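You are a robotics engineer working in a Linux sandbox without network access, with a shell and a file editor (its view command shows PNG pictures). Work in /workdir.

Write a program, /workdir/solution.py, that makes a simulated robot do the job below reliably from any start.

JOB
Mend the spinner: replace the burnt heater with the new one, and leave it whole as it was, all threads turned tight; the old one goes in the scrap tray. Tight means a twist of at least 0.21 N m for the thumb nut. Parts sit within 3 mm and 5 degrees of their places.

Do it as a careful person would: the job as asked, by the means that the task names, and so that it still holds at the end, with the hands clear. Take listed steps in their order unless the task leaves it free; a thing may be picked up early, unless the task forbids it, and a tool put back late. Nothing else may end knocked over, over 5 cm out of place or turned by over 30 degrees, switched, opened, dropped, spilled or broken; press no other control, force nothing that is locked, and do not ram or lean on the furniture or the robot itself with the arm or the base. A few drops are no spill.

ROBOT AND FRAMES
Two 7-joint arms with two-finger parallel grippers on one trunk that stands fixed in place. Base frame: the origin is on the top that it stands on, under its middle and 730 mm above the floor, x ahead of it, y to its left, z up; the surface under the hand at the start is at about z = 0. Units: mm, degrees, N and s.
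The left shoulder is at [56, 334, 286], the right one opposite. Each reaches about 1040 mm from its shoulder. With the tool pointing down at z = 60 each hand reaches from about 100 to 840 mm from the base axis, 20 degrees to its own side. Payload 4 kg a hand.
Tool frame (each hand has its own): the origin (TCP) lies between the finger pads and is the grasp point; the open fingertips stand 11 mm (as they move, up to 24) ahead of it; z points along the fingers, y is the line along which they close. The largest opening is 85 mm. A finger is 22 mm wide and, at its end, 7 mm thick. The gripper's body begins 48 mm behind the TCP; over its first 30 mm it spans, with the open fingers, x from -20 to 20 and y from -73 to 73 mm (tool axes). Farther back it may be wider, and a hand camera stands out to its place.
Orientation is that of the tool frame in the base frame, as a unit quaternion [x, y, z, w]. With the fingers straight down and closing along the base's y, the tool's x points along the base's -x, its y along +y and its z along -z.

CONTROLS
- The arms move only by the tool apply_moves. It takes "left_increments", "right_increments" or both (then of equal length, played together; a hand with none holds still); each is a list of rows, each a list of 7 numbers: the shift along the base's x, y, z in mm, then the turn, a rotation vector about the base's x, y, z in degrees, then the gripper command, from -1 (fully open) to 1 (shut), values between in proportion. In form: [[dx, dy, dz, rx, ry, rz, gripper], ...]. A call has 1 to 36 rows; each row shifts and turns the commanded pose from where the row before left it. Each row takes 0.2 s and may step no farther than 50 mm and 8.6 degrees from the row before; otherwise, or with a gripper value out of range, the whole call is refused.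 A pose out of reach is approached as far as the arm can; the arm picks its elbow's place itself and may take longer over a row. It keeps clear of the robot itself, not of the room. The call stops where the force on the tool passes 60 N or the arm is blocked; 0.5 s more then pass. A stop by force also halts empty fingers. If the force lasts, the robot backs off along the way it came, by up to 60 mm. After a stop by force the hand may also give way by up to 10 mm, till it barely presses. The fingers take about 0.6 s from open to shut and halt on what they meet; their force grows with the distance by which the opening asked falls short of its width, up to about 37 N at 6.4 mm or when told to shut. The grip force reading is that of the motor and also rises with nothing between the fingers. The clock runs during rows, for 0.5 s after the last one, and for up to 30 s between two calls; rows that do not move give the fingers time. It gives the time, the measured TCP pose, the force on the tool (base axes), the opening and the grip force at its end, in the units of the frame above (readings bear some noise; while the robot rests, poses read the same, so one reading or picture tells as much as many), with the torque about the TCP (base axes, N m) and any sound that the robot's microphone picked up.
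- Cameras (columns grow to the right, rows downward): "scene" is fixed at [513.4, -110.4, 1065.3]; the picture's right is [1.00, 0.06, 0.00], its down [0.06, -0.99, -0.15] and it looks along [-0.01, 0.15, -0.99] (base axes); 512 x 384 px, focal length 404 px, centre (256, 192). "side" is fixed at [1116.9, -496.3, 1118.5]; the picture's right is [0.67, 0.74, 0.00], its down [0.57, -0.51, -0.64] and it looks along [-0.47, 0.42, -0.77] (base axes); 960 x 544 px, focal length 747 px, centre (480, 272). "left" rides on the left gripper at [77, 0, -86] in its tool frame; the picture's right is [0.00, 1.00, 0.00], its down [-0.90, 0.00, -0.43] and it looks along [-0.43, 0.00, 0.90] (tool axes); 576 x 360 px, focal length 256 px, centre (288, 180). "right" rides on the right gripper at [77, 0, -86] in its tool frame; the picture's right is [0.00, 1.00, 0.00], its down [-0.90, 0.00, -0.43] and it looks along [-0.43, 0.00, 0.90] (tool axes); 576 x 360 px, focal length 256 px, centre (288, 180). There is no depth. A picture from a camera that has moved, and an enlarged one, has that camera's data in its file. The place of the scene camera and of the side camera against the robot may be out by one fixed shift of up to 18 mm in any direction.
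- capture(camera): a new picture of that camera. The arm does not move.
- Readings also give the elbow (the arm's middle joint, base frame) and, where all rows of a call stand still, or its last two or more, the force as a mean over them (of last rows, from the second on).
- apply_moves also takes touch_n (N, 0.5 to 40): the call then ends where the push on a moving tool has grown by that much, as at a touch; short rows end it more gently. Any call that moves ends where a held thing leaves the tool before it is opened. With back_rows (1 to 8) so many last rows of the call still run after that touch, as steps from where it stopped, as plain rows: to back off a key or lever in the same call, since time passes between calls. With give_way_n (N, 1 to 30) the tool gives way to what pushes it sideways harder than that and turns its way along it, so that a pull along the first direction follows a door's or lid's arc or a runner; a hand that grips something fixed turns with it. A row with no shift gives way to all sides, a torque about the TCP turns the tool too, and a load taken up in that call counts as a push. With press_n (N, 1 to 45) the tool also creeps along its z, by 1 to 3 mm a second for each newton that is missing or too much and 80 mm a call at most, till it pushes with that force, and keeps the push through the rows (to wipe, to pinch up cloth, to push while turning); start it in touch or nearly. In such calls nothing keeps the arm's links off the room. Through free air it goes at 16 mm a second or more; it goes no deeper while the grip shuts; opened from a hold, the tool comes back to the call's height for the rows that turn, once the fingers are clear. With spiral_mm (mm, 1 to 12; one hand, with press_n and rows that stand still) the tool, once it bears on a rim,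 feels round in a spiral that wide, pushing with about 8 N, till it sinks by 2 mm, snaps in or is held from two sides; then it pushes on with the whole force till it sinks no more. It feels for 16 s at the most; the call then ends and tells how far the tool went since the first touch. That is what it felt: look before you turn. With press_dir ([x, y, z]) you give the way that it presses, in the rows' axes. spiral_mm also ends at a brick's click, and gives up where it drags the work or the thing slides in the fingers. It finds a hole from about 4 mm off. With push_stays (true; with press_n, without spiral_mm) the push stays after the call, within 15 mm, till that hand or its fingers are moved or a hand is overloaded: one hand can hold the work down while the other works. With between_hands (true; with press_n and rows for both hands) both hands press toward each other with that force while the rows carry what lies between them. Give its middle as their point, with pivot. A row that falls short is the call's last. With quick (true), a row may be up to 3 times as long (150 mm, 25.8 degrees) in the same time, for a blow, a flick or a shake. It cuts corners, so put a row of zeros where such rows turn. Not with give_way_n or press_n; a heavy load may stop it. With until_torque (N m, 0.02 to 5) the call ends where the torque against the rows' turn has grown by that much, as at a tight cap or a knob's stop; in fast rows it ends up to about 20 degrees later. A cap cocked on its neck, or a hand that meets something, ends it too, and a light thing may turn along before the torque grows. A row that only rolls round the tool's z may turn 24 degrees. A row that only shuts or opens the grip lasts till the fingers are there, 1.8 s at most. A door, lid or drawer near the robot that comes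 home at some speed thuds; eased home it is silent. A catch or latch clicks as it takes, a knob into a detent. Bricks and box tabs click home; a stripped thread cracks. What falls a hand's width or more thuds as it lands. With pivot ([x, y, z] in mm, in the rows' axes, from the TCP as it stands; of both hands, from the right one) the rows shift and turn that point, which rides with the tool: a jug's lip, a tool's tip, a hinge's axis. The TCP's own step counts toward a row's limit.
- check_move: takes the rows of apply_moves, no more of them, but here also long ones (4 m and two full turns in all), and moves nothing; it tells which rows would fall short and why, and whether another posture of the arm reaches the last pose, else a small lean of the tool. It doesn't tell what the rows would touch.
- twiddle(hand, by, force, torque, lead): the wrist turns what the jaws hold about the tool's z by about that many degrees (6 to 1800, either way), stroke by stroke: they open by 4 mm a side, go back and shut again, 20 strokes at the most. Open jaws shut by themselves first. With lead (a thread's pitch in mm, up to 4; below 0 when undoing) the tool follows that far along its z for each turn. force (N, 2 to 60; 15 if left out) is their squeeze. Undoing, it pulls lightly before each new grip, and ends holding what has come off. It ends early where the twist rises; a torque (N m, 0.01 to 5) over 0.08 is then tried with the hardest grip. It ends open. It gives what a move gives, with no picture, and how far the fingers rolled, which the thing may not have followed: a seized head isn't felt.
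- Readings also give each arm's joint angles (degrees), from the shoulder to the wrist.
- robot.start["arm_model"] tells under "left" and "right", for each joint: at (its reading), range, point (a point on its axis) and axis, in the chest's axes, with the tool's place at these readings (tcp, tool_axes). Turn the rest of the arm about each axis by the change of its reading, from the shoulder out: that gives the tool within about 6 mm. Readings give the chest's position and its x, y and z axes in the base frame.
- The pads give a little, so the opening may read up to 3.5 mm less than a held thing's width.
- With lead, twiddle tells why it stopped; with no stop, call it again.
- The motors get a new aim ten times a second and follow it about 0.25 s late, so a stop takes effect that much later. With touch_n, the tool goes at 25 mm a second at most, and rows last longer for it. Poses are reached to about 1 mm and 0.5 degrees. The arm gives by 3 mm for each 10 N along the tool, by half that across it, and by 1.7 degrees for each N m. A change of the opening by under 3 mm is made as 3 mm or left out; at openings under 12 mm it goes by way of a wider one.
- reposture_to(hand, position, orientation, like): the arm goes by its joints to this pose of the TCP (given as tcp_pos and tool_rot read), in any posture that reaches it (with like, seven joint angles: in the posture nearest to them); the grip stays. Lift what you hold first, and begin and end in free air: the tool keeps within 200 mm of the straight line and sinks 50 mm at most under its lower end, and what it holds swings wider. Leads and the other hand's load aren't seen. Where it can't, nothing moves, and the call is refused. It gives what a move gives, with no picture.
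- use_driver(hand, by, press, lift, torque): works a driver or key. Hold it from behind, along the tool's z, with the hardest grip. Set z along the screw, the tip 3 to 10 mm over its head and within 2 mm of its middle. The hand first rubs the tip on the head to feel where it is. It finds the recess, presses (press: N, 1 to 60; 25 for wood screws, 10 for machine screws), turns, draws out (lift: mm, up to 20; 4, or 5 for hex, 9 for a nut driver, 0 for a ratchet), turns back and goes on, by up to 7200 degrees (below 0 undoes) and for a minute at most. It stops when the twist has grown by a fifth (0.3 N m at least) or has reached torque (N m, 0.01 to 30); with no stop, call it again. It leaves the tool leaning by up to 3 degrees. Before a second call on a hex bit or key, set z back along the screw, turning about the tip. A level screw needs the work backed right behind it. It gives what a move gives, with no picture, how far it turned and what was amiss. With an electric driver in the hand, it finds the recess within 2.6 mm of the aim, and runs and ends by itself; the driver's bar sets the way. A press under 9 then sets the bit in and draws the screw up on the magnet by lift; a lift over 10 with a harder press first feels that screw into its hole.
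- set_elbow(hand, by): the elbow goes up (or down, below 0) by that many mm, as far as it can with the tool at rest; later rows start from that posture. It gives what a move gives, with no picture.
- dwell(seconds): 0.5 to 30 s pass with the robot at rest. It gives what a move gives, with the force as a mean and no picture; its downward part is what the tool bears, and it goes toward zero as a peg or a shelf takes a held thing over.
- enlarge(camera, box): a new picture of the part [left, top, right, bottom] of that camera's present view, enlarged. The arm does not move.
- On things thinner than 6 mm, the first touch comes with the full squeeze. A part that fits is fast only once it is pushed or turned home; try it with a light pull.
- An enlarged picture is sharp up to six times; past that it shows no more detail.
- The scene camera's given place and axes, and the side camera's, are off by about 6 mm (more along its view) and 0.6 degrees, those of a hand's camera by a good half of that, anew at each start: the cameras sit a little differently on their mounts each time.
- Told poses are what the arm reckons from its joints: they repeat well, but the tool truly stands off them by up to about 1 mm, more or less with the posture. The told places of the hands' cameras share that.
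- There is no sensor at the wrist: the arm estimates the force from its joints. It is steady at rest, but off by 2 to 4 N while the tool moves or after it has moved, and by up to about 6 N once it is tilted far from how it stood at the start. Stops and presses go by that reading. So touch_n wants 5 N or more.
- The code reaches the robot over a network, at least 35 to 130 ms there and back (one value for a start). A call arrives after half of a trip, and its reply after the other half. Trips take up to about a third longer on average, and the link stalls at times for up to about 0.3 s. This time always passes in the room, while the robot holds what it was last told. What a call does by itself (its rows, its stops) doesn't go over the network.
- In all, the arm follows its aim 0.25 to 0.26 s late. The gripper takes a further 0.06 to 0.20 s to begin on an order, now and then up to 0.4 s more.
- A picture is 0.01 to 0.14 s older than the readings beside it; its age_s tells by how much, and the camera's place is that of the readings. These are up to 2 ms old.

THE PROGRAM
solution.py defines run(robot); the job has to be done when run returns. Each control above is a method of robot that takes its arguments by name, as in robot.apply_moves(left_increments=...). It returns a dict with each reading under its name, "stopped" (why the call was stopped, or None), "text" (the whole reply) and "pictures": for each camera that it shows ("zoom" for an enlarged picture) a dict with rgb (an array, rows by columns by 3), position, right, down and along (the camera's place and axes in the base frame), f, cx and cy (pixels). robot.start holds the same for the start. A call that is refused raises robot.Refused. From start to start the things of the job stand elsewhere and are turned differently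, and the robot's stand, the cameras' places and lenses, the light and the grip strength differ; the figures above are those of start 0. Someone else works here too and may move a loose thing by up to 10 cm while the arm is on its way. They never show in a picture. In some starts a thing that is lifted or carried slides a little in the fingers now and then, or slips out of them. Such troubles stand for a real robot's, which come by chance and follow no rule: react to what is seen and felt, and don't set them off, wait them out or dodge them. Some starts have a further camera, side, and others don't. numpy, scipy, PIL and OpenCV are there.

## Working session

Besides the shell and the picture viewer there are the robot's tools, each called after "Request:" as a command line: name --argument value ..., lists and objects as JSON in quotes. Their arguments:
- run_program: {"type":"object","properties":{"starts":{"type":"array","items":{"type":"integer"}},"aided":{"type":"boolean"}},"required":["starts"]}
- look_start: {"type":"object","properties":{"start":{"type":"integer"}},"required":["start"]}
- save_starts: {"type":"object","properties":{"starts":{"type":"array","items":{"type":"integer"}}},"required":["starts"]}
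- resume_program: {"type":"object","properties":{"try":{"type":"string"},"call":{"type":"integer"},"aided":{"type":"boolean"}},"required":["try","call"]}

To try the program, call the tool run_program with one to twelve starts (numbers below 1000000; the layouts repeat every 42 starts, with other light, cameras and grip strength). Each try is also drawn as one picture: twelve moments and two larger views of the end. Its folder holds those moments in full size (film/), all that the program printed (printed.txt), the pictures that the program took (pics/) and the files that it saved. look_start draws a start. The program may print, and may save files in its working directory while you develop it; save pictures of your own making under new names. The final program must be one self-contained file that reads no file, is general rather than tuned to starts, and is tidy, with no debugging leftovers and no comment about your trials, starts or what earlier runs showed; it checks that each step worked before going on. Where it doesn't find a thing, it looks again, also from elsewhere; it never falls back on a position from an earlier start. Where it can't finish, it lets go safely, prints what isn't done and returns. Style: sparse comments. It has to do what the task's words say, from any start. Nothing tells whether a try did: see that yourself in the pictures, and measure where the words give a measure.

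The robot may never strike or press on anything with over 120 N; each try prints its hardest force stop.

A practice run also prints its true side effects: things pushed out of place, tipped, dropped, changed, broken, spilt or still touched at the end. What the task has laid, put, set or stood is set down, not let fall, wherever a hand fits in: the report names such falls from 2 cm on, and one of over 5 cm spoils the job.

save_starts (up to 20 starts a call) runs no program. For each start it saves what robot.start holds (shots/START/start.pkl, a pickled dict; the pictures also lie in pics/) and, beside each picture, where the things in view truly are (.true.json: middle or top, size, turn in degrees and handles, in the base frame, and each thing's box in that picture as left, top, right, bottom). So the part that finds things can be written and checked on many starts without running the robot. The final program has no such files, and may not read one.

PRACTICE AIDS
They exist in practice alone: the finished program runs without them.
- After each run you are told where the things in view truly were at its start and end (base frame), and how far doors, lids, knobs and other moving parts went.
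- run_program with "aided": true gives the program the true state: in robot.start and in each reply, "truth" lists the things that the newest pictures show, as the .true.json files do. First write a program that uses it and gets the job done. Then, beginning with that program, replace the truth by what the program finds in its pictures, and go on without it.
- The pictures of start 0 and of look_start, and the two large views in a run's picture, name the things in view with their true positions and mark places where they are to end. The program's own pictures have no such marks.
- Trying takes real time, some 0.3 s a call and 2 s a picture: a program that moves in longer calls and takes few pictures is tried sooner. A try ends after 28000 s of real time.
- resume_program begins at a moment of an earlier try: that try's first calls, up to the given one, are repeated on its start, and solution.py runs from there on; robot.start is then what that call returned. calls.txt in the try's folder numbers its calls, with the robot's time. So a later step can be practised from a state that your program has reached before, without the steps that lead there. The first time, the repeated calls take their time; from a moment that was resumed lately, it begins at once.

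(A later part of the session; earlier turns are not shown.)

Request:
run_program --starts '[3,19,21,23,26,31]' --aided true

```text
start 3: the program ran to its end; ended at 1186 s after 534 calls; force stops 0; side effects: none; picture: runs/030_start3/film.png
truly, at the start (base frame, mm): hire floss maker middle [449.0, -44.0, 58.0], turned 27.0 degrees; new heater middle [165.0, 99.0, 17.0], turned -25.0 degrees; spinner lid middle [449.0, -44.0, 92.0], turned 27.0 degrees; thumb nut middle [449.0, -44.0, 114.0], turned 27.0 degrees; burnt heater middle [449.0, -44.0, 71.0], turned 27.0 degrees; scrap tray top [765.0, 68.0, 4.0], turned 15.0 degrees; favour jar lid middle [400.0, 315.0, 81.0], turned -180.0 degrees; kraft party bag middle [240.0, 315.0, 59.0]; favour jar middle [400.0, 315.0, 43.0], turned -180.0 degrees; spares tray middle [166.0, 103.0, 11.0], turned -25.0 degrees
truly, at the end (base frame, mm): hire floss maker middle [449.0, -44.0, 58.0], turned 27.0 degrees; new heater middle [449.0, -44.0, 71.0], turned 112.0 degrees; spinner lid middle [450.0, -44.0, 92.0], turned 14.0 degrees; thumb nut middle [449.0, -44.0, 113.0], turned 71.0 degrees; burnt heater middle [771.0, 71.0, 17.0], turned 80.0 degrees; scrap tray top [765.0, 68.0, 4.0], turned 15.0 degrees; scrap tray middle [765.0, 68.0, 11.0], turned 15.0 degrees; floss maker leaflet middle [736.0, 292.0, 133.0], turned 2.0 degrees; favour jar lid middle [400.0, 315.0, 81.0], turned -180.0 degrees; kraft party bag middle [240.0, 315.0, 59.0]; favour jar middle [400.0, 315.0, 43.0], turned -180.0 degrees
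the burnt heater slipped out of the fingers
the new heater slipped out of the fingers
The spinner is mended.

start 19: the program ran to its end; ended at 1004 s after 406 calls; force stops 0; side effects: none; picture: runs/030_start19/film.png
truly, at the start (base frame, mm): hire floss maker middle [435.0, 13.0, 58.0], turned -30.0 degrees; new heater middle [154.0, 65.0, 17.0], turned -7.0 degrees; spinner lid middle [435.0, 13.0, 92.0], turned -30.0 degrees; thumb nut middle [435.0, 13.0, 114.0], turned -30.0 degrees; burnt heater middle [435.0, 13.0, 71.0], turned -30.0 degrees; scrap tray top [769.0, 29.0, 4.0], turned -23.0 degrees; favour jar lid middle [400.0, 315.0, 81.0], turned -180.0 degrees; kraft party bag middle [240.0, 315.0, 59.0]; favour jar middle [400.0, 315.0, 43.0], turned -180.0 degrees; spares tray middle [155.0, 69.0, 11.0], turned -7.0 degrees
truly, at the end (base frame, mm): hire floss maker middle [435.0, 13.0, 58.0], turned -30.0 degrees; new heater middle [154.0, 65.0, 17.0], turned -7.0 degrees; spinner lid middle [505.0, 26.0, 62.0], turned -63.0 degrees; thumb nut middle [434.0, 90.0, 58.0], turned 106.0 degrees; burnt heater middle [838.0, 183.0, 13.0], turned 34.0 degrees; scrap tray top [769.0, 29.0, 4.0], turned -23.0 degrees; scrap tray middle [769.0, 29.0, 11.0], turned -23.0 degrees; floss maker leaflet middle [768.0, 310.0, 133.0], turned 2.0 degrees; favour jar lid middle [400.0, 315.0, 81.0], turned -180.0 degrees; kraft party bag middle [240.0, 315.0, 59.0]; favour jar middle [400.0, 315.0, 43.0], turned -180.0 degrees
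truly, parts that move: second chair seat turns from 0 (shut) to 360 (open) degrees: 0 at the start, 0 to 0 on the way, 0 at the end
the burnt heater slipped out of the fingers
the burnt heater slipped out of the fingers
Stopped: the burnt heater could not be picked up. Not done: put the burnt heater in the scrap tray; fit the new heater; put the lid on; screw the thumb nut tight; check the scrap tray.

start 21: the program ran to its end; ended at 1255 s after 539 calls; force stops 0; side effects: none; picture: runs/030_start21/film.png
truly, at the start (base frame, mm): hire floss maker middle [493.0, -70.0, 58.0], turned 5.0 degrees; new heater middle [134.0, 138.0, 17.0], turned 15.0 degrees; spinner lid middle [493.0, -70.0, 92.0], turned 5.0 degrees; thumb nut middle [493.0, -70.0, 114.0], turned 5.0 degrees; burnt heater middle [493.0, -70.0, 71.0], turned 5.0 degrees; scrap tray top [814.0, 58.0, 4.0], turned -22.0 degrees; favour jar lid middle [400.0, 315.0, 81.0], turned -180.0 degrees; favour jar middle [400.0, 315.0, 43.0], turned -180.0 degrees; kraft party bag middle [240.0, 315.0, 59.0]
truly, at the end (base frame, mm): hire floss maker middle [493.0, -71.0, 58.0], turned 5.0 degrees; new heater middle [493.0, -71.0, 71.0], turned 132.0 degrees; spinner lid middle [493.0, -70.0, 92.0], turned -8.0 degrees; thumb nut middle [493.0, -71.0, 113.0], turned 55.0 degrees; burnt heater middle [822.0, 63.0, 17.0], turned 0.0 degrees; scrap tray top [814.0, 58.0, 4.0], turned -22.0 degrees; scrap tray middle [814.0, 58.0, 11.0], turned -22.0 degrees; floss maker leaflet middle [775.0, 295.0, 133.0], turned 2.0 degrees; favour jar lid middle [400.0, 315.0, 81.0], turned -180.0 degrees; kraft party bag middle [240.0, 315.0, 59.0]; favour jar middle [400.0,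 315.0, 43.0], turned -180.0 degrees
the burnt heater slipped out of the fingers
the new heater slipped out of the fingers
The spinner is mended.

start 23: the program ran to its end; ended at 1096 s after 496 calls; force stops 0; side effects: none; picture: runs/030_start23/film.png
truly, at the start (base frame, mm): hire floss maker middle [481.0, 11.0, 58.0], turned -24.0 degrees; new heater middle [157.0, 78.0, 17.0], turned -21.0 degrees; spinner lid middle [481.0, 11.0, 92.0], turned -24.0 degrees; thumb nut middle [481.0, 11.0, 114.0], turned -24.0 degrees; burnt heater middle [481.0, 11.0, 71.0], turned -24.0 degrees; scrap tray top [794.0, 44.0, 4.0], turned -14.0 degrees; favour jar lid middle [400.0, 315.0, 81.0], turned -180.0 degrees; favour jar middle [400.0, 315.0, 43.0], turned -180.0 degrees; kraft party bag middle [240.0, 315.0, 59.0]
truly, at the end (base frame, mm): hire floss maker middle [481.0, 11.0, 58.0], turned -24.0 degrees; new heater middle [481.0, 12.0, 71.0], turned 179.0 degrees; spinner lid middle [481.0, 11.0, 92.0], turned -38.0 degrees; thumb nut middle [481.0, 11.0, 113.0], turned 0.0 degrees; burnt heater middle [806.0, 46.0, 17.0], turned -95.0 degrees; scrap tray top [795.0, 44.0, 4.0], turned -14.0 degrees; scrap tray middle [795.0, 44.0, 11.0], turned -14.0 degrees; favour jar lid middle [400.0, 315.0, 81.0], turned -180.0 degrees; floss maker leaflet middle [796.0, 305.0, 133.0], turned -1.0 degrees; kraft party bag middle [240.0, 315.0, 59.0]; favour jar middle [400.0, 315.0, 43.0], turned -180.0 degrees
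the burnt heater slipped out of the fingers
the burnt heater slipped out of the fingers
the new heater slipped out of the fingers
The spinner is mended.

start 26: the program ran to its end; ended at 1076 s after 490 calls; force stops 0; side effects: none; picture: runs/030_start26/film.png
truly, at the start (base frame, mm): hire floss maker middle [473.0, -15.0, 58.0], turned -21.0 degrees; new heater middle [201.0, 135.0, 17.0], turned 18.0 degrees; spinner lid middle [473.0, -15.0, 92.0], turned -21.0 degrees; thumb nut middle [473.0, -15.0, 114.0], turned -21.0 degrees; burnt heater middle [473.0, -15.0, 71.0], turned -21.0 degrees; scrap tray top [742.0, 29.0, 4.0], turned -12.0 degrees; favour jar lid middle [400.0, 315.0, 81.0], turned -180.0 degrees; favour jar middle [400.0, 315.0, 43.0], turned -180.0 degrees; floss maker leaflet middle [705.0, 298.0, 133.0], turned -2.0 degrees; kraft party bag middle [240.0, 315.0, 59.0]; spares tray middle [200.0, 139.0, 11.0], turned 18.0 degrees
truly, at the end (base frame, mm): hire floss maker middle [473.0, -14.0, 58.0], turned -21.0 degrees; new heater middle [473.0, -15.0, 71.0], turned -66.0 degrees; spinner lid middle [473.0, -14.0, 92.0], turned -29.0 degrees; thumb nut middle [473.0, -14.0, 113.0], turned 29.0 degrees; burnt heater middle [741.0, 28.0, 17.0], turned 163.0 degrees; scrap tray top [741.0, 28.0, 4.0], turned -12.0 degrees; scrap tray middle [741.0, 28.0, 11.0], turned -12.0 degrees; floss maker leaflet middle [705.0, 298.0, 133.0], turned -2.0 degrees; favour jar lid middle [400.0, 315.0, 81.0], turned -180.0 degrees; kraft party bag middle [240.0, 315.0, 59.0]; favour jar middle [400.0, 315.0, 43.0], turned -180.0 degrees
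the burnt heater slipped out of the fingers
the burnt heater slipped out of the fingers
the new heater slipped out of the fingers
the new heater slipped out of the fingers
The spinner is mended.

start 31: the program ran to its end; ended at 942 s after 445 calls; force stops 0; side effects: none; picture: runs/030_start31/film.png
truly, at the start (base frame, mm): hire floss maker middle [442.0, -13.0, 58.0], turned -33.0 degrees; new heater middle [164.0, 169.0, 17.0], turned 2.0 degrees; spinner lid middle [442.0, -13.0, 92.0], turned -33.0 degrees; thumb nut middle [442.0, -13.0, 114.0], turned -33.0 degrees; burnt heater middle [442.0, -13.0, 71.0], turned -33.0 degrees; scrap tray top [829.0, 40.0, 4.0], turned -5.0 degrees; favour jar lid middle [400.0, 315.0, 81.0], turned -180.0 degrees; kraft party bag middle [240.0, 315.0, 59.0]; favour jar middle [400.0, 315.0, 43.0], turned -180.0 degrees; spares tray middle [164.0, 173.0, 11.0], turned 2.0 degrees
truly, at the end (base frame, mm): hire floss maker middle [442.0, -13.0, 58.0], turned -33.0 degrees; new heater middle [442.0, -12.0, 71.0], turned -84.0 degrees; spinner lid middle [442.0, -13.0, 92.0], turned -46.0 degrees; thumb nut middle [442.0, -13.0, 113.0], turned 14.0 degrees; burnt heater middle [828.0, 40.0, 17.0], turned -33.0 degrees; scrap tray top [829.0, 39.0, 4.0], turned -5.0 degrees; scrap tray middle [829.0, 39.0, 11.0], turned -5.0 degrees; floss maker leaflet middle [751.0, 290.0, 133.0], turned 0.0 degrees; favour jar lid middle [400.0, 315.0, 81.0], turned -180.0 degrees; kraft party bag middle [240.0, 315.0, 59.0]; favour jar middle [400.0, 315.0, 43.0], turned -180.0 degrees
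the burnt heater slipped out of the fingers
the burnt heater slipped out of the fingers
the new heater slipped out of the fingers
The spinner is mended.
```

```bash
cd /workdir && ls runs | tail -20 && python3 dev/es.py runs/030_start* | head -120
```

```text
027_start122
027_start123
028_start1
028_start16
028_start18
028_start29
028_start3
028_start32
029_start1
029_start17
029_start20
029_start24
029_start3
029_start30
030_start19
030_start21
030_start23
030_start26
030_start3
030_start31
== runs/030_start19
 m T m T
burnt [: OK[0.44,0.51] err 2,1 a-2 t90 T
burnt bowl: OK[0.62,0.66] err 0,1 a-1 t90 T
burnt tray: OK[0.49,0.52] err 1,-0 a-2 t90 T none[0.04] m MEET takeFAIL m MEET takeFAIL m MEET takeFAIL m MEET takeFAIL m MEET takeFAIL m MEET takeFAIL m MEET takeFAIL m MEET takeFAIL m MEET takeFAIL m MEET takeFAIL
== runs/030_start21
 m T m T
burnt [: OK[0.51,0.56] err 0,-0 a1 t90 T
burnt tray: OK[0.32,0.41] err -0,0 a-1 t90 T
burnt bowl: OK[0.61,0.60] err 0,1 a-3 t90 T
burnt tray: MEET OK[0.53,0.54] err -0,1 a-1 t90 T
burnt bowl: OK[0.64,0.72] err 1,0 a-2 t90 T MEET TO m T !!MOVED favour box [-280. 162. 33.] [-281. 242. 33.] m T
new [: OK[0.58,0.61] err 1,1 a0 t90 T MEET TO m T m m T m m T m m
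== runs/030_start23
 m T m T
burnt [: OK[0.44,0.49] err 0,0 a2 t90 T
burnt tray: OK[0.46,0.49] err 1,0 a-2 t90 T
burnt tray: OK[0.49,0.48] err 0,0 a2 t90 T
burnt bench: OK[0.54,0.54] err 1,0 a-1 t90 T m T m T
new [: OK[0.49,0.55] err 1,1 a-1 t90 T MEET TO m T m m T m m T m m
== runs/030_start26
 m T m T
burnt [: OK[0.34,0.47] err 0,0 a2 t90 T
burnt tray: OK[0.31,0.33] err 0,0 a-1 t90 !!EXC take Slipped('the burnt heater sli none[0.03] m m T m T
new [: OK[0.49,0.59] err 0,0 a0 t90 !!EXC take Slipped('the new heater slipp OK[0.41,0.64] err 0,-1 a0 t90 T MEET TO m T m m T m m T m m
== runs/030_start3
 m T m T
burnt [: OK[0.44,0.54] err 1,-0 a2 t90 T
burnt bench: OK[0.52,0.56] err 1,-1 a-2 t90 T
burnt bowl: OK[0.61,0.56] err 1,1 a1 t90 T
burnt bowl: OK[0.57,0.68] err 1,0 a-1 t90 T
burnt tray: OK[0.49,0.54] err 1,-0 a-2 t90 T MEET TO m T m T
new [: OK[0.53,0.64] err 2,0 a0 t90 T MEET TO m T m m T m m T m m
== runs/030_start31
 m T m T
burnt [: OK[0.30,0.43] err 0,-0 a0 t90 T
burnt tray: OK[0.40,0.41] err 0,-0 a1 t90 T none[0.06] m m T m T
new [: none[0.18] m T m m T m MEET m T m m
```

```bash
cd /workdir && cat dev/p3_job.py
```

```text
class Job:
    def __init__(self, robot):
        self.robot, self.arm, self.left = robot, Arm(robot, "right"), Arm(robot, "left")
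        self.mount, self.shift = np.zeros(6), np.zeros(3)
        self.machine = self.held = self.as_taken = self.in_hand = None
        self.threaded = True
        self.scrap, self.spares = Tray("scrap tray", TRAY_RED), Tray("spares tray", TRAY_GREEN)
        self.nut = Part("thumb nut", 13.8, 17.0, 122.0, BRASS, [
            Face([(13.15, 0.0), (3.3, 0.0)], 27.5, 9.0), Face([(9.07, 0.0), (3.2, 0.0), (13.8, -5.1)], 27.5, 9.0)])
        self.lid = Part("lid", 29.0, 26.0, 105.0, LID_RED, [
            Face([(16.0, 0.0), (3.57, 0.0), (29.0, -17.0)], 34.0, 9.0),
            Face([(22.4, 0.0), (3.5, 0.0), (28.9, -4.5)], 57.0, 1.0)])
        heater = [Face([(28.0, -0.5), (24.3, 0.0), (23.5, -1.0), (23.5, -25.2)], 55.5, 0.0)]
        self.old = Part("burnt heater", 28.0, 26.0, 84.0, SOOT, heater)
        self.new = Part("new heater", 28.0, 26.0, 84.0, STEEL, heater)
        self.heaters = [self.old, self.new]
        self.parts = [self.nut, self.lid, *self.heaters]

    # Looking

    def snap(self, point=None, span=0.0):
        """A picture from the hand: the whole view, or enlarged to span mm around a point."""
        self.arm.settle()
        if point is None:
            return View(self.robot.capture(camera="right")["pictures"]["right"], self.mount, self.shift)
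        c = CAMERA_AXES @ (self.arm.rot.inv().apply(point - self.arm.pos) - CAMERA) - self.mount[:3]
        half = np.clip(128 * span / c[2], 30, 180) * np.array([1.6, 1.0])
        middle = np.clip([288, 180] + 256 * c[:2] / c[2], half, [576, 360] - half)
        box = [int(v) for v in (*(middle - half), *(middle + half))]
        return View(self.robot.enlarge(camera="right", box=box)["pictures"]["zoom"], self.mount, self.shift)

    def room_views(self):
        names = [name for name in ("scene", "side") if name in self.robot.start["pictures"]]
        return [View(self.robot.capture(camera=name)["pictures"][name]) for name in names]

    def sweep(self):
        """Pictures of the whole bench: from the fixed cameras, then from the hand at several places."""
        yield from self.room_views()
        for angle, distance in ((35, 430), (70, 480), (100, 480), (0, 380), (-30, 330)):
            spot = at_height(self.arm.shoulder + distance * heading(angle), 400)
            self.go(spot, self.arm.facing(spot), clear=400)
            yield self.snap()
        yield from self.room_views()

    def find_machine(self):
        def guesses():
            views = [View(picture) for picture in self.robot.start["pictures"].values()]
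            yield max((match_rings(view, BOWL, TABLE_MIDDLE, 550) for view in views), key=lambda found: found[1])
            for view in self.sweep():
                yield match_rings(view, BOWL, TABLE_MIDDLE, 550)

        for place, score in guesses():
            if score > 0.4 and 150 < apart(place, self.arm.shoulder) < 720:
                self.arm.stand_over(at_height(place, 400))
                place, score, _ = match_pose(self.snap(), BOWL, place, 160, (-12, 0, 12))
                if score > 0.5:
                    self.machine = at_height(place, 0)
                    return
        raise Trouble("the floss maker was not found")

    def calibrate_camera(self):
        """Views the spindle from several sides and heights, which tells how the camera really sits."""
        poses = (380, 0, 0), (330, 110, 60), (280, -110, 60), (170, -110, 0), (170, 110, 0), (170, 0, 0)
        for attempt in range(3):
            sights, shifts = [], []
            for z, wrist, aside in poses:
                yaw = self.arm.facing(self.machine, wrist + 25 * attempt)
                self.go(at_height(self.machine + aside * heading(self.arm.bearing(self.machine)), z), yaw)
                view = self.snap()
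                shifts.append(view.tool_pos + self.shift - self.arm.read("tcp_pos"))
                place, _, _ = match_pose(view, BOWL, self.machine, 130, (-12, 0, 12))
                place, seen = fit_in_depth(view, BOWL, at_height(place, 0), 30, range(-20, 21, 4))
                if seen < 0.4:
                    continue
                if apart(place, self.machine) > 30:
                    self.machine, sights = at_height(place, 0), []
                sights.append((view, BOWL, place))
                if not aside and z < 200:
                    view = self.snap(place + 105 * UP, 90)
                    top, seen = fit_in_depth(view, STACK, place, 12, (-3, 0, 3))
                    if seen > 0.5:
                        sights.append((view, STACK, top))
            if len(sights) >= 7:
                shift = np.mean(shifts, axis=0)
                mount, spindle, worst = calibrate(sights, shift)
                if worst < 2.0:
                    self.mount, self.shift, self.machine = mount, shift, spindle
                    return [view for view, rings, _ in sights if rings is BOWL]
        raise Trouble("the spinner could not be seen clearly")

    def search_tray(self, tray, views):
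        def best_of(views):
            return max((find_tray(view, tray.colour, TABLE_MIDDLE, 600) for view in views), key=lambda found: found[1])

        best = best_of(views)
        if best[1] < 0.7:
            for view in self.sweep():
                best = max(best, best_of([view]), key=lambda found: found[1])
                if best[1] > 0.7:
                    break
        if best[1] < 0.4:
            raise Trouble(f"the {tray.name} was not found")
        tray.place = best[0]

    def survey(self):
        self.left.move(at_height(self.left.pos, 420))
        self.arm.move(at_height(self.arm.pos, 420))
        self.left.move(np.array([290.0, 490.0, 420.0]))
        self.arm.jaws(85)
        self.find_machine()
        views = self.calibrate_camera() + self.room_views()
        for part in (self.nut, self.lid, self.old):
            part.place = at_height(self.machine, part.seat)
        for tray in (self.scrap, self.spares):
            self.search_tray(tray, views)
        self.new.place = self.spares.place + self.new.height * UP

    def see_machine(self):
        """Measures the machine's place anew from over it; what lies in the bowl goes along with it."""
        for z, wrist in ((CLEAR, None), (CLEAR, None), (260, 0), (CLEAR, 40), (360, -40), (CLEAR, 0), (CLEAR, -40)):
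            if wrist is not None or apart(self.arm.pos, self.machine) > 30 or self.arm.pos[2] < z - 10:
                yaw = self.arm.yaw if wrist is None else self.arm.facing(self.machine, wrist)
                self.go(at_height(self.machine, z), yaw, self.arm.pitch)
            view = self.snap()
            place, score = match_rings(view, BOWL, self.machine, 130)
            place, _, seen = fit_rings(view, BOWL, place, windows=(3, 1.5, 0.7))
            if score > 0.3 and seen > 0.3:
                moved = place - self.machine
                for part in self.parts:
                    if part.place is not None and apart(part.place, self.machine) < BOWL[0][0]:
                        part.place = part.place + moved
                self.machine = place
                if z == CLEAR and apart(self.arm.pos, place) < 30:
                    return
        raise Trouble("the floss maker was lost from view")

    def overlook(self, point, distance, lead=0):
        """Goes that far over the point. With a lead, the point shows beyond a held part."""
        yaw = self.arm.facing(point)
        pitch = self.arm.pitch_for(at_height(point, CLEAR))
        self.go(point - attitude(yaw, pitch).apply([lead, 0, distance]), yaw, pitch)

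    def see_tray(self, tray):
        for attempt in range(6):
            if attempt == 3:
                self.search_tray(tray, self.room_views())
            self.overlook(tray.place, 280 + 25 * (attempt % 3), 40)
            place, score = find_tray(self.snap(), tray.colour, tray.place, 230)
            if score > 0.25:
                tray.place = place
            if score > 0.78 - 0.03 * attempt:
                return
        raise Trouble(f"the {tray.name} was lost from view")

    def resting_heights(self, part, point):
        """The heights that the part's top can have when it stands at that point."""
        distance = apart(point, self.machine)
        if distance < 8:
            return [part.seat] + [part.seat + THREAD_LENGTH] * (part is self.nut)
        if distance < BOWL[0][0]:
            return [BOWL_FLOOR + part.height]
        return [TRAY_FLOOR + part.height, part.height]

    def sight(self, part, guess, turn, aside):
        """One close look at the part, from over it or from that far aside; None if it is not there."""
        yaw, pitch = self.approach(part, guess, turn)
        spot, side = guess - attitude(yaw, pitch).apply(52 * UP), heading(yaw + 90)
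        if aside:
            home = min((self.machine, self.scrap.place), key=lambda place: apart(place, guess))
            inward = 1 if side @ (home - guess) > 0 else -1
            spot = at_height(spot + aside * inward * side, max(spot[2] + 20, CLEAR))
        self.go(spot, yaw, pitch)
        return recognise(self.snap(guess - 5 * UP, 2 * part.radius + 56), part, guess, turn)

    def measure(self, part, guess):
        """Finds the part's place and side from two close looks, and gives its tilt; None if it is not there."""
        sights, turn = [], LEVEL
        for aside in (100, 0, -100):
            if len(sights) == 2 or aside < 0 and not sights:
                break
            sight = self.sight(part, guess, turn, aside)
            if sight:
                sights.append(sight)
                guess, turn = sight.place, sight.turn
        if len(sights) < 2 or sights[0].face is not sights[1].face:
            return None
        place = triangulate(sights)
        heights = self.resting_heights(part, place)
        if max(np.linalg.norm(place - sight.place) for sight in sights) > 12 or place[2] < min(heights) - 6:
            return None
        level = standing_place(sights, at_height(place, min(heights, key=lambda z: abs(z - place[2]))))
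        part.face, part.place = sights[0].face, place if level is None else level
        return turn if level is None else LEVEL

    def edge_match(self, part, view, around, reach):
        """The best match of the part on edge, be it in the bowl or outside: its middle, score and turn."""
        def on_floor(z):
            middle, score, turn = match_on_edge(view, part, at_height(around, z + part.radius), reach)
            return middle, score * ((z == BOWL_FLOOR) == (apart(middle, self.machine) < BOWL[0][0])), turn

        return max(map(on_floor, (TRAY_FLOOR / 2, BOWL_FLOOR)), key=lambda found: found[1])

    def measure_on_edge(self, part, guess):
        """Finds a heater that stands on edge near guess from straight above, and gives its turn; else None."""
        for reach, least in ((120, 0.2), (30, 0.3)):
            yaw = self.arm.facing(guess)
            self.go(at_height(guess, 400) - attitude(yaw, 25).apply(CAMERA), yaw, 25)
            guess, score, turn = self.edge_match(part, self.snap(guess, 2 * reach + 80), guess, reach)
            if score < least:
                return None
        part.face, part.place = ON_EDGE, guess
        return turn

    def candidates(self, part, view, around, reach):
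        found = []
        for z in {BOWL_FLOOR + part.height, TRAY_FLOOR + part.height, part.seat}:
            for face in part.faces:
                place, score = match_rings(view, face.rings, at_height(around, z), reach, colour=part.colour)
                if score > 0.25 and min(abs(h - z) for h in self.resting_heights(part, place)) < 1:
                    found.append((score, place))
        if part in self.heaters:
            middle, score, _ = self.edge_match(part, view, around, reach)
            found += [(score, middle)] * int(score > 0.3)
        return [place for _, place in sorted(found, key=lambda f: -f[0])[:3]]

    def search_bowl(self, part):
        """Yields where the part may lie in the bowl. What stands on edge or can't be made out is pushed over."""
        self.see_machine()
        floor = at_height(self.machine, BOWL_FLOOR)
        for attempt in range(5):
            self.overlook(floor, 280)
            view = self.snap(floor, 400)
            if part.colour is STEEL:
                place, score, _ = match_pose(view, part.face.rings, floor + part.height * UP, 95, (4, 12), TILTS, STEEL)
                if score > 0.4:
                    yield place
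            middle, axis = find_patch(view, part, self.machine)
            if middle is None:
                return
            if axis is None:
                yield at_height(middle, self.resting_heights(part, middle)[0])
                axis = heading(angle_of(middle - floor) + 90)
            self.topple(part, middle, axis, attempt)

    def locate(self, part, doubtful=False):
        """Finds the part, where it was last or else in wider and wider views, and gives its tilt."""
        def guesses():
            if not doubtful:
                yield part.place
            if apart(part.place, self.machine) < 200:
                yield from self.search_bowl(part)
            if doubtful:
                yield part.place
            for z, wrist, reach in ((230, 0, 150), (330, 90, 250), (330, -90, 250)):
                spot = at_height(part.place, z)
                pitch = self.arm.pitch_for(spot)
                self.go(spot, self.arm.facing(spot, 0 if pitch else wrist), pitch)
                yield from self.candidates(part, self.snap(), part.place, reach)
            yield from self.search_bowl(part)
            for view in self.sweep():
                yield from self.candidates(part, view, TABLE_MIDDLE, 450)

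        self.arm.jaws(85)
        part.face = part.faces[0]
        for guess in guesses():
            turn = self.measure(part, guess)
            if turn is None and part in self.heaters:
                turn = self.measure_on_edge(part, guess)
            if turn is not None:
                return turn
        raise Trouble(f"the {part.name} was not found")

    def see_in_hand(self):
        """Measures how the held part sits: its place in the tool's frame and the pitch that levels it."""
        part, (offset, pitch) = self.held, self.as_taken
        view = self.snap(self.arm.pos + self.arm.rot.apply(offset + 5 * UP), 2 * part.radius + 40)
        taken = view.tool_pos + view.tool_rot.apply(offset)
        best, merit = None, 0.3
        for extra in (0, 12, -12, 25, -25):
            turn = view.tool_rot * attitude(0, pitch + extra).inv()
            for drop in range(-3, 19, 3):
                place, _ = match_rings(view, part.face.rings, taken - drop * UP, 8, turn)
                place, lean, seen = fit_rings(view, part.face.rings, place, turn, free=5)
                # Of two like fits, a slide downward is the likelier one.
                score = seen - 0.02 * (apart(place, taken) + max(place[2] - taken[2], 0))
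< truncated lines 288-398 >
...apart(tray.place, heater.place))
        if apart(heater.place, tray.place) < 14 or apart(heater.place, self.machine) < BOWL[0][0]:
            return False
        self.see_tray(tray)
        distance = apart(heater.place, tray.place)
        if not 14 < distance < 50:
            return False
        middle = at_height(tray.place, heater.place[2])
        yaw, pitch = self.approach(heater, middle)
        bore = heater.place + attitude(yaw, pitch).apply(13 * UP)
        self.push(bore, (middle - heater.place) / distance, distance + 12, yaw, pitch)
        heater.place = middle
        return True

    def topple(self, part, middle, axis, attempt):
        """Pushes over a part that stands on edge: first toward where there is more room, then the other way."""
        ways = sorted((axis, -axis), key=lambda way: -self.room_at(part, middle + 1.3 * part.radius * way))
        way, lead = ways[attempt % 2], part.height / 2 + 16
        past_spindle = min(apart(middle + t * way, self.machine) for t in np.linspace(-lead, part.radius)) > 17
        z = BOWL_FLOOR + 2 * part.radius - 6 if past_spindle else SPINDLE_TOP + 2
        self.push(at_height(middle - lead * way, z), way, lead + 0.8 * part.radius, self.arm.yaw_along(way, middle), 0)

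    def take(self, part, turn, yaw, pitch):
        """Grips the part where it was found and lifts it."""
        top = part.place + (UP - turn.apply(UP)) * part.height / 2
        grasp = top + (part.face.grasp - 14) * UP - attitude(yaw, pitch).apply(14 * UP)
        self.arm.jaws(part.face.width + 18)
        if self.go(grasp + 40 * UP, yaw, pitch) and self.step(grasp, step=5, touch_n=8) and self.hold(part, top):
            if self.step(grasp + 45 * UP, step=5, touch_n=14):
                return True
            self.step(grasp, step=5, touch_n=6)
            self.release()
        self.step(at_height(self.arm.pos, max(self.arm.pos[2], grasp[2] + 50)))
        return False

    def turn_over(self, part):
        """Passes a part that is held upside down or on edge to the left hand, which stands it upright in the bowl."""
        right, left, top = self.arm, self.left, part.faces[0]
        if part.face is ON_EDGE:
            across, depth, roll = attitude(-180), part.height / 2, -90
        else:
            self.see_in_hand()
            across, depth, roll = attitude(-90, self.in_hand[1] + 90), part.height, 0
        self.to_meeting()
        right.swing(MEETING - across.apply(self.in_hand[0]), across)
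        self.check_grip()
        grasp = MEETING + (depth + top.grasp) * heading(90)
        left.jaws(top.width + 22)
        left.stand_over(grasp + 230 * heading(90))
        left.swing(grasp + 90 * heading(90), Rot.from_euler("zx", [roll, 90], degrees=True))
        passed = left.move(grasp, step=5, touch_n=8) and abs(left.jaws(0) - top.width) < 3
        empty = right if passed else left
        empty.jaws(85)
        empty.move(empty.pos - empty.rot.apply(90 * UP), step=15)
        for arm in (right, left):
            spot = MEETING + [0, 0.8 * arm.shoulder[1], 0]
            arm.swing(spot, attitude(arm.facing(spot)))
        empty.stand_aside()
        if passed:
            self.arm, self.in_hand, part.face = left, (top.grasp * UP, 0), top
        try:
            above = at_height(self.machine, MEETING[2])
            self.step(above, self.arm.facing(above), self.arm.pitch_for(above))
            self.set_down(*self.parking(part))
        finally:
            if passed:
                self.withdraw()
                left.stand_aside()
            self.arm = right

    def pick(self, part, pitch=0):
        """Takes the part, upright and level; with that pitch if it stands in its tray or on the spindle."""
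        tried, doubtful = [], False
        for _ in range(10):
            turn = self.locate(part, doubtful)
            leans, doubtful = tilt_of(turn) > 8, False
            if part in self.heaters and not leans and self.centre_in_tray(part):
                continue
            if part.face is ON_EDGE:
                yaw = self.arm.yaw_along(turn.apply(UP), part.place)
                pose = yaw, self.arm.pitch_for(part.place + ON_EDGE.grasp * UP, at_height(part.place, CLEAR), yaw=yaw)
                turn, leans = LEVEL, False
            else:
                loose = 8 < apart(part.place, self.machine) < BOWL[0][0] and abs(pitch) > 10
                pose = self.approach(part, part.place, turn, 0 if loose else pitch, tried[1:])
            if not self.take(part, turn, *pose):
                tried, doubtful = tried + [pose[0]], True
            elif leans:
                self.set_down(*self.parking(part))
            elif not part.upright:
                self.turn_over(part)
            if self.held:
                return
        raise Trouble(f"the {part.name} could not be picked up")

    def pose_for(self, top, yaw):
        """The TCP, yaw and pitch that hold the part level with the middle of its top there."""
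        offset, pitch = self.in_hand
        return top - attitude(yaw, pitch).apply(offset), yaw, pitch

    def lower(self, top):
        """Lowers the held part till it touches; tells how far above that place it stands."""
        self.step(*self.pose_for(top - 8 * UP, self.arm.yaw), step=5, touch_n=6)
        return self.height_over(top)

    def height_over(self, top):
        return (self.arm.read("tcp_pos") + self.arm.rot.apply(self.in_hand[0]) - top)[2]

    def set_down(self, floor, yaw):
        """Stands the held part on that point; False if something is in the way."""
        part, (offset, pitch) = self.held, self.in_hand
        top = floor + part.height * UP
        self.in_hand = offset, self.arm.pitch_for(top, at_height(top, CLEAR)) or np.clip(pitch, -10, 20)
        there = self.go(*self.pose_for(top + 45 * UP, yaw))
        if there and self.lower(top) < -6:
            self.lower(top - 8 * UP)
        if not there or self.height_over(top) > 35:
            self.step(self.arm.pos + 40 * UP)
            self.in_hand = offset, pitch
            return False
        self.release()
        part.place = at_height(part.place, top[2])
        return True

    def parking(self, part):
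        """A free spot on the bowl's floor that is easy to reach, and the yaw for it."""
        liked, distance = (48, 76) if part is self.nut else (-32, 72)

        def spot(wrist):
            return at_height(self.machine + distance * heading(self.arm.bearing(self.machine) + wrist), BOWL_FLOOR)

        def cost(wrist):
            crowded = max(part.radius + 25 - self.room_at(part, spot(wrist)), 0)
            strained = abs(self.arm.pitch_for(spot(wrist) + part.height * UP, at_height(spot(wrist), CLEAR)))
            return abs(wrist - liked) + 30 * crowded + 20 * strained

        wrist = min(range(-152, 153, 8), key=cost)
        return spot(wrist), self.arm.facing(self.machine, wrist)

    def fit_on(self, top):
        """Slides the held part down the spindle till its top is at that height."""
        part = self.held
        for attempt in range(4):
            yaw = self.arm.facing(self.machine)
            self.go(at_height(self.machine, CLEAR), yaw, self.in_hand[1])
            self.see_machine()
            if not self.see_in_hand():
                return False
            self.step(*self.pose_for(at_height(self.machine, SPINDLE_TOP + 5 + part.height), yaw), step=10)
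            if part is self.new:
                self.step(*self.pose_for(at_height(self.machine, top + 14), yaw), step=5, touch_n=6)
            seat = at_height(self.machine, top)
            gap = self.lower(seat)
            if gap > 2 and attempt:
                self.step(press_n=8, spiral_mm=4, press_dir=[0, 0, -1])
                self.step(self.arm.pos - (self.height_over(seat) + 8) * UP, step=5, touch_n=6)
                gap = self.height_over(seat)
            if abs(gap) < 2 + 1.5 * attempt:
                self.release()
                return True
            self.step(at_height(self.arm.pos, CLEAR), step=5, touch_n=14)
        return False

    # The steps of the job

    def retry(self, action, *args):
        for _ in range(6):
            try:
                if action(*args):
                    return
            except Slipped as slip:
                print(slip)
                self.robot.dwell(seconds=2)
        raise Trouble("it did not work after several tries")

    def grip_nut(self, top, wrist):
        """Shuts the fingers on the nut on the spindle, at the start of a stroke; if it is not there, looks again."""
        arm, grasp = self.arm, at_height(self.machine, top + self.nut.face.grasp)
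        yaw = arm.facing(self.machine, wrist)
        arm.jaws(self.nut.face.width + 14)
        if np.linalg.norm(arm.pos - grasp) > 6:
            there = self.go(grasp + 32 * UP, yaw) and arm.move(grasp, step=5, touch_n=8)
        else:
            there = arm.move(grasp, yaw, 0)
        if there and abs(arm.jaws(0) - self.nut.face.width) < 2:
            return True
        arm.jaws(85)
        arm.move(at_height(arm.pos, CLEAR))
        self.see_machine()
        return False

    def unscrew(self):
        arm, nut, risen = self.arm, self.nut, 0.0
        self.see_machine()
        for _ in range(16):
            if not self.grip_nut(nut.seat + min(risen, THREAD_LENGTH), -STROKE / 2):
                continue
            rise = PITCH * STROKE / 360
            risen += rise
            pull = 2.0 if risen > THREAD_LENGTH + 2 * rise else 0.0
            arm.move(arm.pos + (rise + pull) * UP, arm.yaw + STROKE)
            if risen > THREAD_LENGTH:
                back, nut.place = arm.pos, at_height(self.machine, nut.seat + THREAD_LENGTH)
                lifted = arm.move(back + 12 * UP, step=2, touch_n=9)
                if lifted or arm.read("gripper_width") < nut.face.width - 4:
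                    self.threaded = False
                    self.hold(nut, nut.place + 12 * UP)
                    return
                arm.move(back - pull * UP, touch_n=12)
        raise Trouble("the thumb nut did not come off")

    def park(self, part):
        if not self.held:
            self.pick(part)
        self.see_machine()
        return self.set_down(*self.parking(part))

    def is_scrapped(self):
        self.see_tray(self.scrap)
        top = self.scrap.place + self.old.height * UP
        place, score = match_rings(self.snap(top, 170), self.old.face.rings, top, 50, colour=SOOT)
        if score > 0.3:
            self.old.place = place
            if apart(place, top) < 25:
                return True
        level = tilt_of(self.locate(self.old)) < 6
        return (level or self.old.face is ON_EDGE) and apart(self.old.place, top) < 65

    def scrap_old(self):
        tray, old = self.scrap, self.old
        self.see_tray(tray)
        if not self.held:
            self.pick(old, self.arm.pitch_for(at_height(tray.place, CLEAR), at_height(self.machine, old.seat)))
        return self.set_down(tray.place, self.arm.facing(tray.place)) and self.is_scrapped()

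    def is_seated(self, part, top):
        part.place = at_height(self.machine, top)
        turn = self.locate(part)
        upright = tilt_of(turn) < 4 and part.upright
        return upright and apart(part.place, self.machine) < 2.5 and abs(part.place[2] - top) < 1

    def assemble(self, part):
        top = part.seat + THREAD_LENGTH * (part is self.nut)
        if not self.held:
            self.pick(part, self.arm.pitch_for(at_height(self.machine, top + part.face.grasp)))
        if self.fit_on(top):
            return self.is_seated(part, top)
        if self.set_down(*self.parking(part)) and part is self.lid and not self.is_seated(self.new, self.new.seat):
            self.retry(self.assemble, self.new)
        return False

    def is_tight(self):
        """Turns on in small steps. Only a tight nut both resists and makes the fingers ride up on its corners."""
        arm = self.arm
        base, least, twist, rode = arm.read("moment")[2], np.inf, 0.0, 0.0
        for _ in range(14):
            arm.move(yaw=arm.yaw - 4, turn=2)
            least = min(least, arm.read("gripper_width"))
            rode = max(rode, arm.read("gripper_width") - least)
            twist = max(twist, arm.read("moment")[2] - base)
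            if twist > 0.27 and rode > 0.5:
                return True
        return False

    def tighten(self):
        arm, nut, sunk = self.arm, self.nut, 0.0
        for _ in range(20):
            if not self.grip_nut(nut.seat + max(THREAD_LENGTH - sunk, 0), STROKE / 2):
                continue
            if sunk > THREAD_LENGTH and self.is_tight():
                return True
            start, yaw = arm.yaw, arm.facing(self.machine, -STROKE / 2)
            drop = np.clip(THREAD_LENGTH - sunk, 0, PITCH * (start - yaw) / 360)
            limit = {"until_torque": 0.35} if sunk + drop > THREAD_LENGTH - 0.3 else {}
            if not arm.move(arm.pos - (drop + 0.5 * (sunk == 0)) * UP, yaw, **limit):
                sunk = max(sunk, THREAD_LENGTH)
            sunk += max(PITCH * (start - arm.yaw) / 360, 0.01)
        return False

    def fasten(self):
        if self.threaded:
            self.unscrew()
        if not self.assemble(self.nut):
            return False
        self.threaded = True
        tight = self.tighten()
        self.arm.jaws(self.nut.face.width + 16)
        self.arm.move(self.arm.pos + 40 * UP)
        return tight and self.is_seated(self.nut, self.nut.seat)

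    def withdraw(self):
        """Sets down what is still held and takes the hand clear."""
        try:
            if self.held and not self.set_down(*self.parking(self.held)):
                self.step(at_height(self.arm.pos, 0), step=5, touch_n=6)
                self.release()
        except Slipped as slip:
            print(slip)
        self.arm.jaws(85)
        self.arm.move(at_height(self.arm.pos, max(self.arm.pos[2], 220)))


def run(robot):
    job = Job(robot)
    steps = [
        ("find the machine and the trays", job.survey),
        ("undo the thumb nut", job.unscrew),
        ("put the thumb nut aside", lambda: job.retry(job.park, job.nut)),
        ("take the lid off", lambda: job.retry(job.park, job.lid)),
        ("put the burnt heater in the scrap tray", lambda: job.retry(job.scrap_old)),
        ("fit the new heater", lambda: job.retry(job.assemble, job.new)),
        ("put the lid on", lambda: job.retry(job.assemble, job.lid)),
        ("screw the thumb nut tight", lambda: job.retry(job.fasten)),
        ("check the scrap tray", lambda: job.is_scrapped() or job.retry(job.scrap_old)),
    ]
    for number, (_, action) in enumerate(steps):
        try:
            action()
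        except (Trouble, robot.Refused) as trouble:
            print(f"Stopped: {trouble}. Not done: {'; '.join(name for name, _ in steps[number:])}.")
            break
    else:
        print("The spinner is mended.")
    job.withdraw()
```

```bash
cd /workdir && sed -n 284,402p dev/p3_job.py
```

```text
                place, _ = match_rings(view, part.face.rings, taken - drop * UP, 8, turn)
                place, lean, seen = fit_rings(view, part.face.rings, place, turn, free=5)
                # Of two like fits, a slide downward is the likelier one.
                score = seen - 0.02 * (apart(place, taken) + max(place[2] - taken[2], 0))
                if score > merit and abs(view.tool_rot.inv().apply(place - taken)[1]) < 3:
                    best, merit = (place, lean), score
            if merit > 0.5:
                break
        if not best:
            return False
        axis = (view.tool_rot.inv() * best[1]).apply(UP)
        level = np.degrees(np.arctan2(axis[0], -axis[2]))
        self.in_hand = view.tool_rot.inv().apply(best[0] - view.tool_pos), pitch if abs(level - pitch) < 3 else level
        return True

    # Moving

    def check_grip(self):
        if self.held and abs(self.arm.read("gripper_width") - self.held.face.width) > 4:
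            part, self.held = self.held, None
            part.place = at_height(self.arm.pos, self.resting_heights(part, self.arm.pos)[0])
            self.arm.jaws(part.face.width + 16)
            raise Slipped(f"the {part.name} slipped out of the fingers")

    def step(self, *where, **how):
        """One move, after which a held part must still be in the fingers."""
        done = self.arm.move(*where, **how)
        self.check_grip()
        return done

    def to_meeting(self):
        """Goes high over the bench, into a posture with all joints free."""
        self.step(at_height(self.arm.pos, MEETING[2]))
        self.arm.stand_over(MEETING)
        self.check_grip()

    def go(self, pos, yaw, pitch=0.0, clear=CLEAR):
        """Goes over what stands on the bench to that pose; False if it did not get there."""
        arm = self.arm
        if apart(pos, arm.pos) > 12 or abs(yaw - arm.yaw) + abs(pitch - arm.pitch) > 10:
            if arm.pos[2] < clear - 2:
                self.step(at_height(arm.pos, clear))
            if not self.step(at_height(pos, max(pos[2], clear)), yaw, pitch):
                self.to_meeting()
                self.step(at_height(pos, max(pos[2], clear)), yaw, pitch)
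            there = apart(pos, arm.pos) < 12 and abs(wrap(yaw - arm.yaw)) + abs(pitch - arm.pitch) < 10
            if pos[2] >= clear or not there:
                return there
        guard = {"step": 10, "touch_n": 12} if pos[2] < min(arm.pos[2] - 15, CLEAR) else {}
        self.step(pos, yaw, pitch, **guard)
        return np.linalg.norm(pos - arm.pos) < 12

    def approach(self, part, place, turn=LEVEL, pitch=0, tried=()):
        """The yaw and pitch at which the jaws meet the part squarely and the hand stays clearest of other things."""
        grasp = place + part.face.grasp * UP
        pitch = pitch or self.arm.pitch_for(grasp, at_height(place, CLEAR))
        if abs(pitch) > 10:
            return self.arm.facing(place), pitch
        half = part.face.width / 2 + 9
        shape = np.array([[x, s * y, z] for s in (-1, 1) for x, y, z in (
            (11, half + 7, 22), (-11, half + 7, 22), (11, half + 16, -8), (-11, half + 16, -8),
            (20, 73, -45), (-20, 73, -45), (60, 30, -65), (105, 30, -65))])
        things = [(self.machine, BOWL[0][0] - 3, BOWL[1][0], BOWL[1][1]), (self.machine, 0, 29, self.lid.seat),
                  (self.machine, 0, 3, SPINDLE_TOP), (np.zeros(3), 0, 75, 1000)]
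        things += [(p.place, 0, p.radius, p.place[2]) for p in self.parts if p is not part]

        def cost(wrist):
            yaw = self.arm.facing(place, wrist)
            points = grasp + attitude(yaw, pitch).apply(shape)
            total = abs(wrist) / 30 + 1500 * (heading(yaw + 90) @ turn.apply(UP)) ** 2
            total += sum(300 for other in tried if abs(wrap(2 * (yaw - other))) < 70)
            for middle, inner, outer, top in things:
                r = np.linalg.norm(points[:, :2] - middle[:2], axis=1)
                gap = np.max([inner - r, r - outer, points[:, 2] - top], axis=0)
                total += (np.maximum(15 - gap, 0) ** 2).sum()
            return total

        return self.arm.facing(place, min(range(-135, 136, 15), key=cost)), pitch

    def room_at(self, part, point):
        """How far a point in the bowl is from its wall, the pedestal and the other parts."""
        r = apart(point, self.machine)
        others = [apart(p.place, point) - p.radius for p in self.parts if p is not part]
        return min(BOWL[0][0] - r, r - PEDESTAL_RADIUS, *others)

    def hold(self, part, place):
        """Shuts the fingers and checks that the part, whose top is at that place, is between them."""
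        if abs(self.arm.jaws(0) - part.face.width) > 3:
            self.arm.jaws(85)
            return False
        offset = self.arm.rot.inv().apply(place - self.arm.read("tcp_pos")) * [1, 0, 1]
        self.held, self.as_taken = part, (offset, self.arm.pitch)
        self.in_hand = self.as_taken
        return True

    def release(self):
        part, self.held = self.held, None
        part.place = self.arm.read("tcp_pos") + self.arm.rot.apply(self.in_hand[0])
        self.arm.jaws(part.face.width + 16)
        self.step(self.arm.pos + 45 * UP, step=15)

    def push(self, tip, way, distance, yaw, pitch):
        """Brings the shut fingertips down to that point and moves them sideways."""
        start = tip - attitude(yaw, pitch).apply(24 * UP)
        self.arm.jaws(0)
        if self.go(start + 35 * UP, yaw, pitch):
            self.step(start, step=5, touch_n=8)
            self.step(self.arm.pos + 2 * UP + distance * way, step=5, touch_n=10)
            self.step(self.arm.pos - 6 * way)
        self.step(self.arm.pos + 50 * UP)
        self.arm.jaws(85)

    def centre_in_tray(self, heater):
        """Slides a heater by its bore away from its tray's walls; False if there is no need."""
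        tray = min((self.scrap, self.spares), key=lambda tray: apart(tray.place, heater.place))
        if apart(heater.place, tray.place) < 14 or apart(heater.place, self.machine) < BOWL[0][0]:
            return False
        self.see_tray(tray)
        distance = apart(heater.place, tray.place)
```

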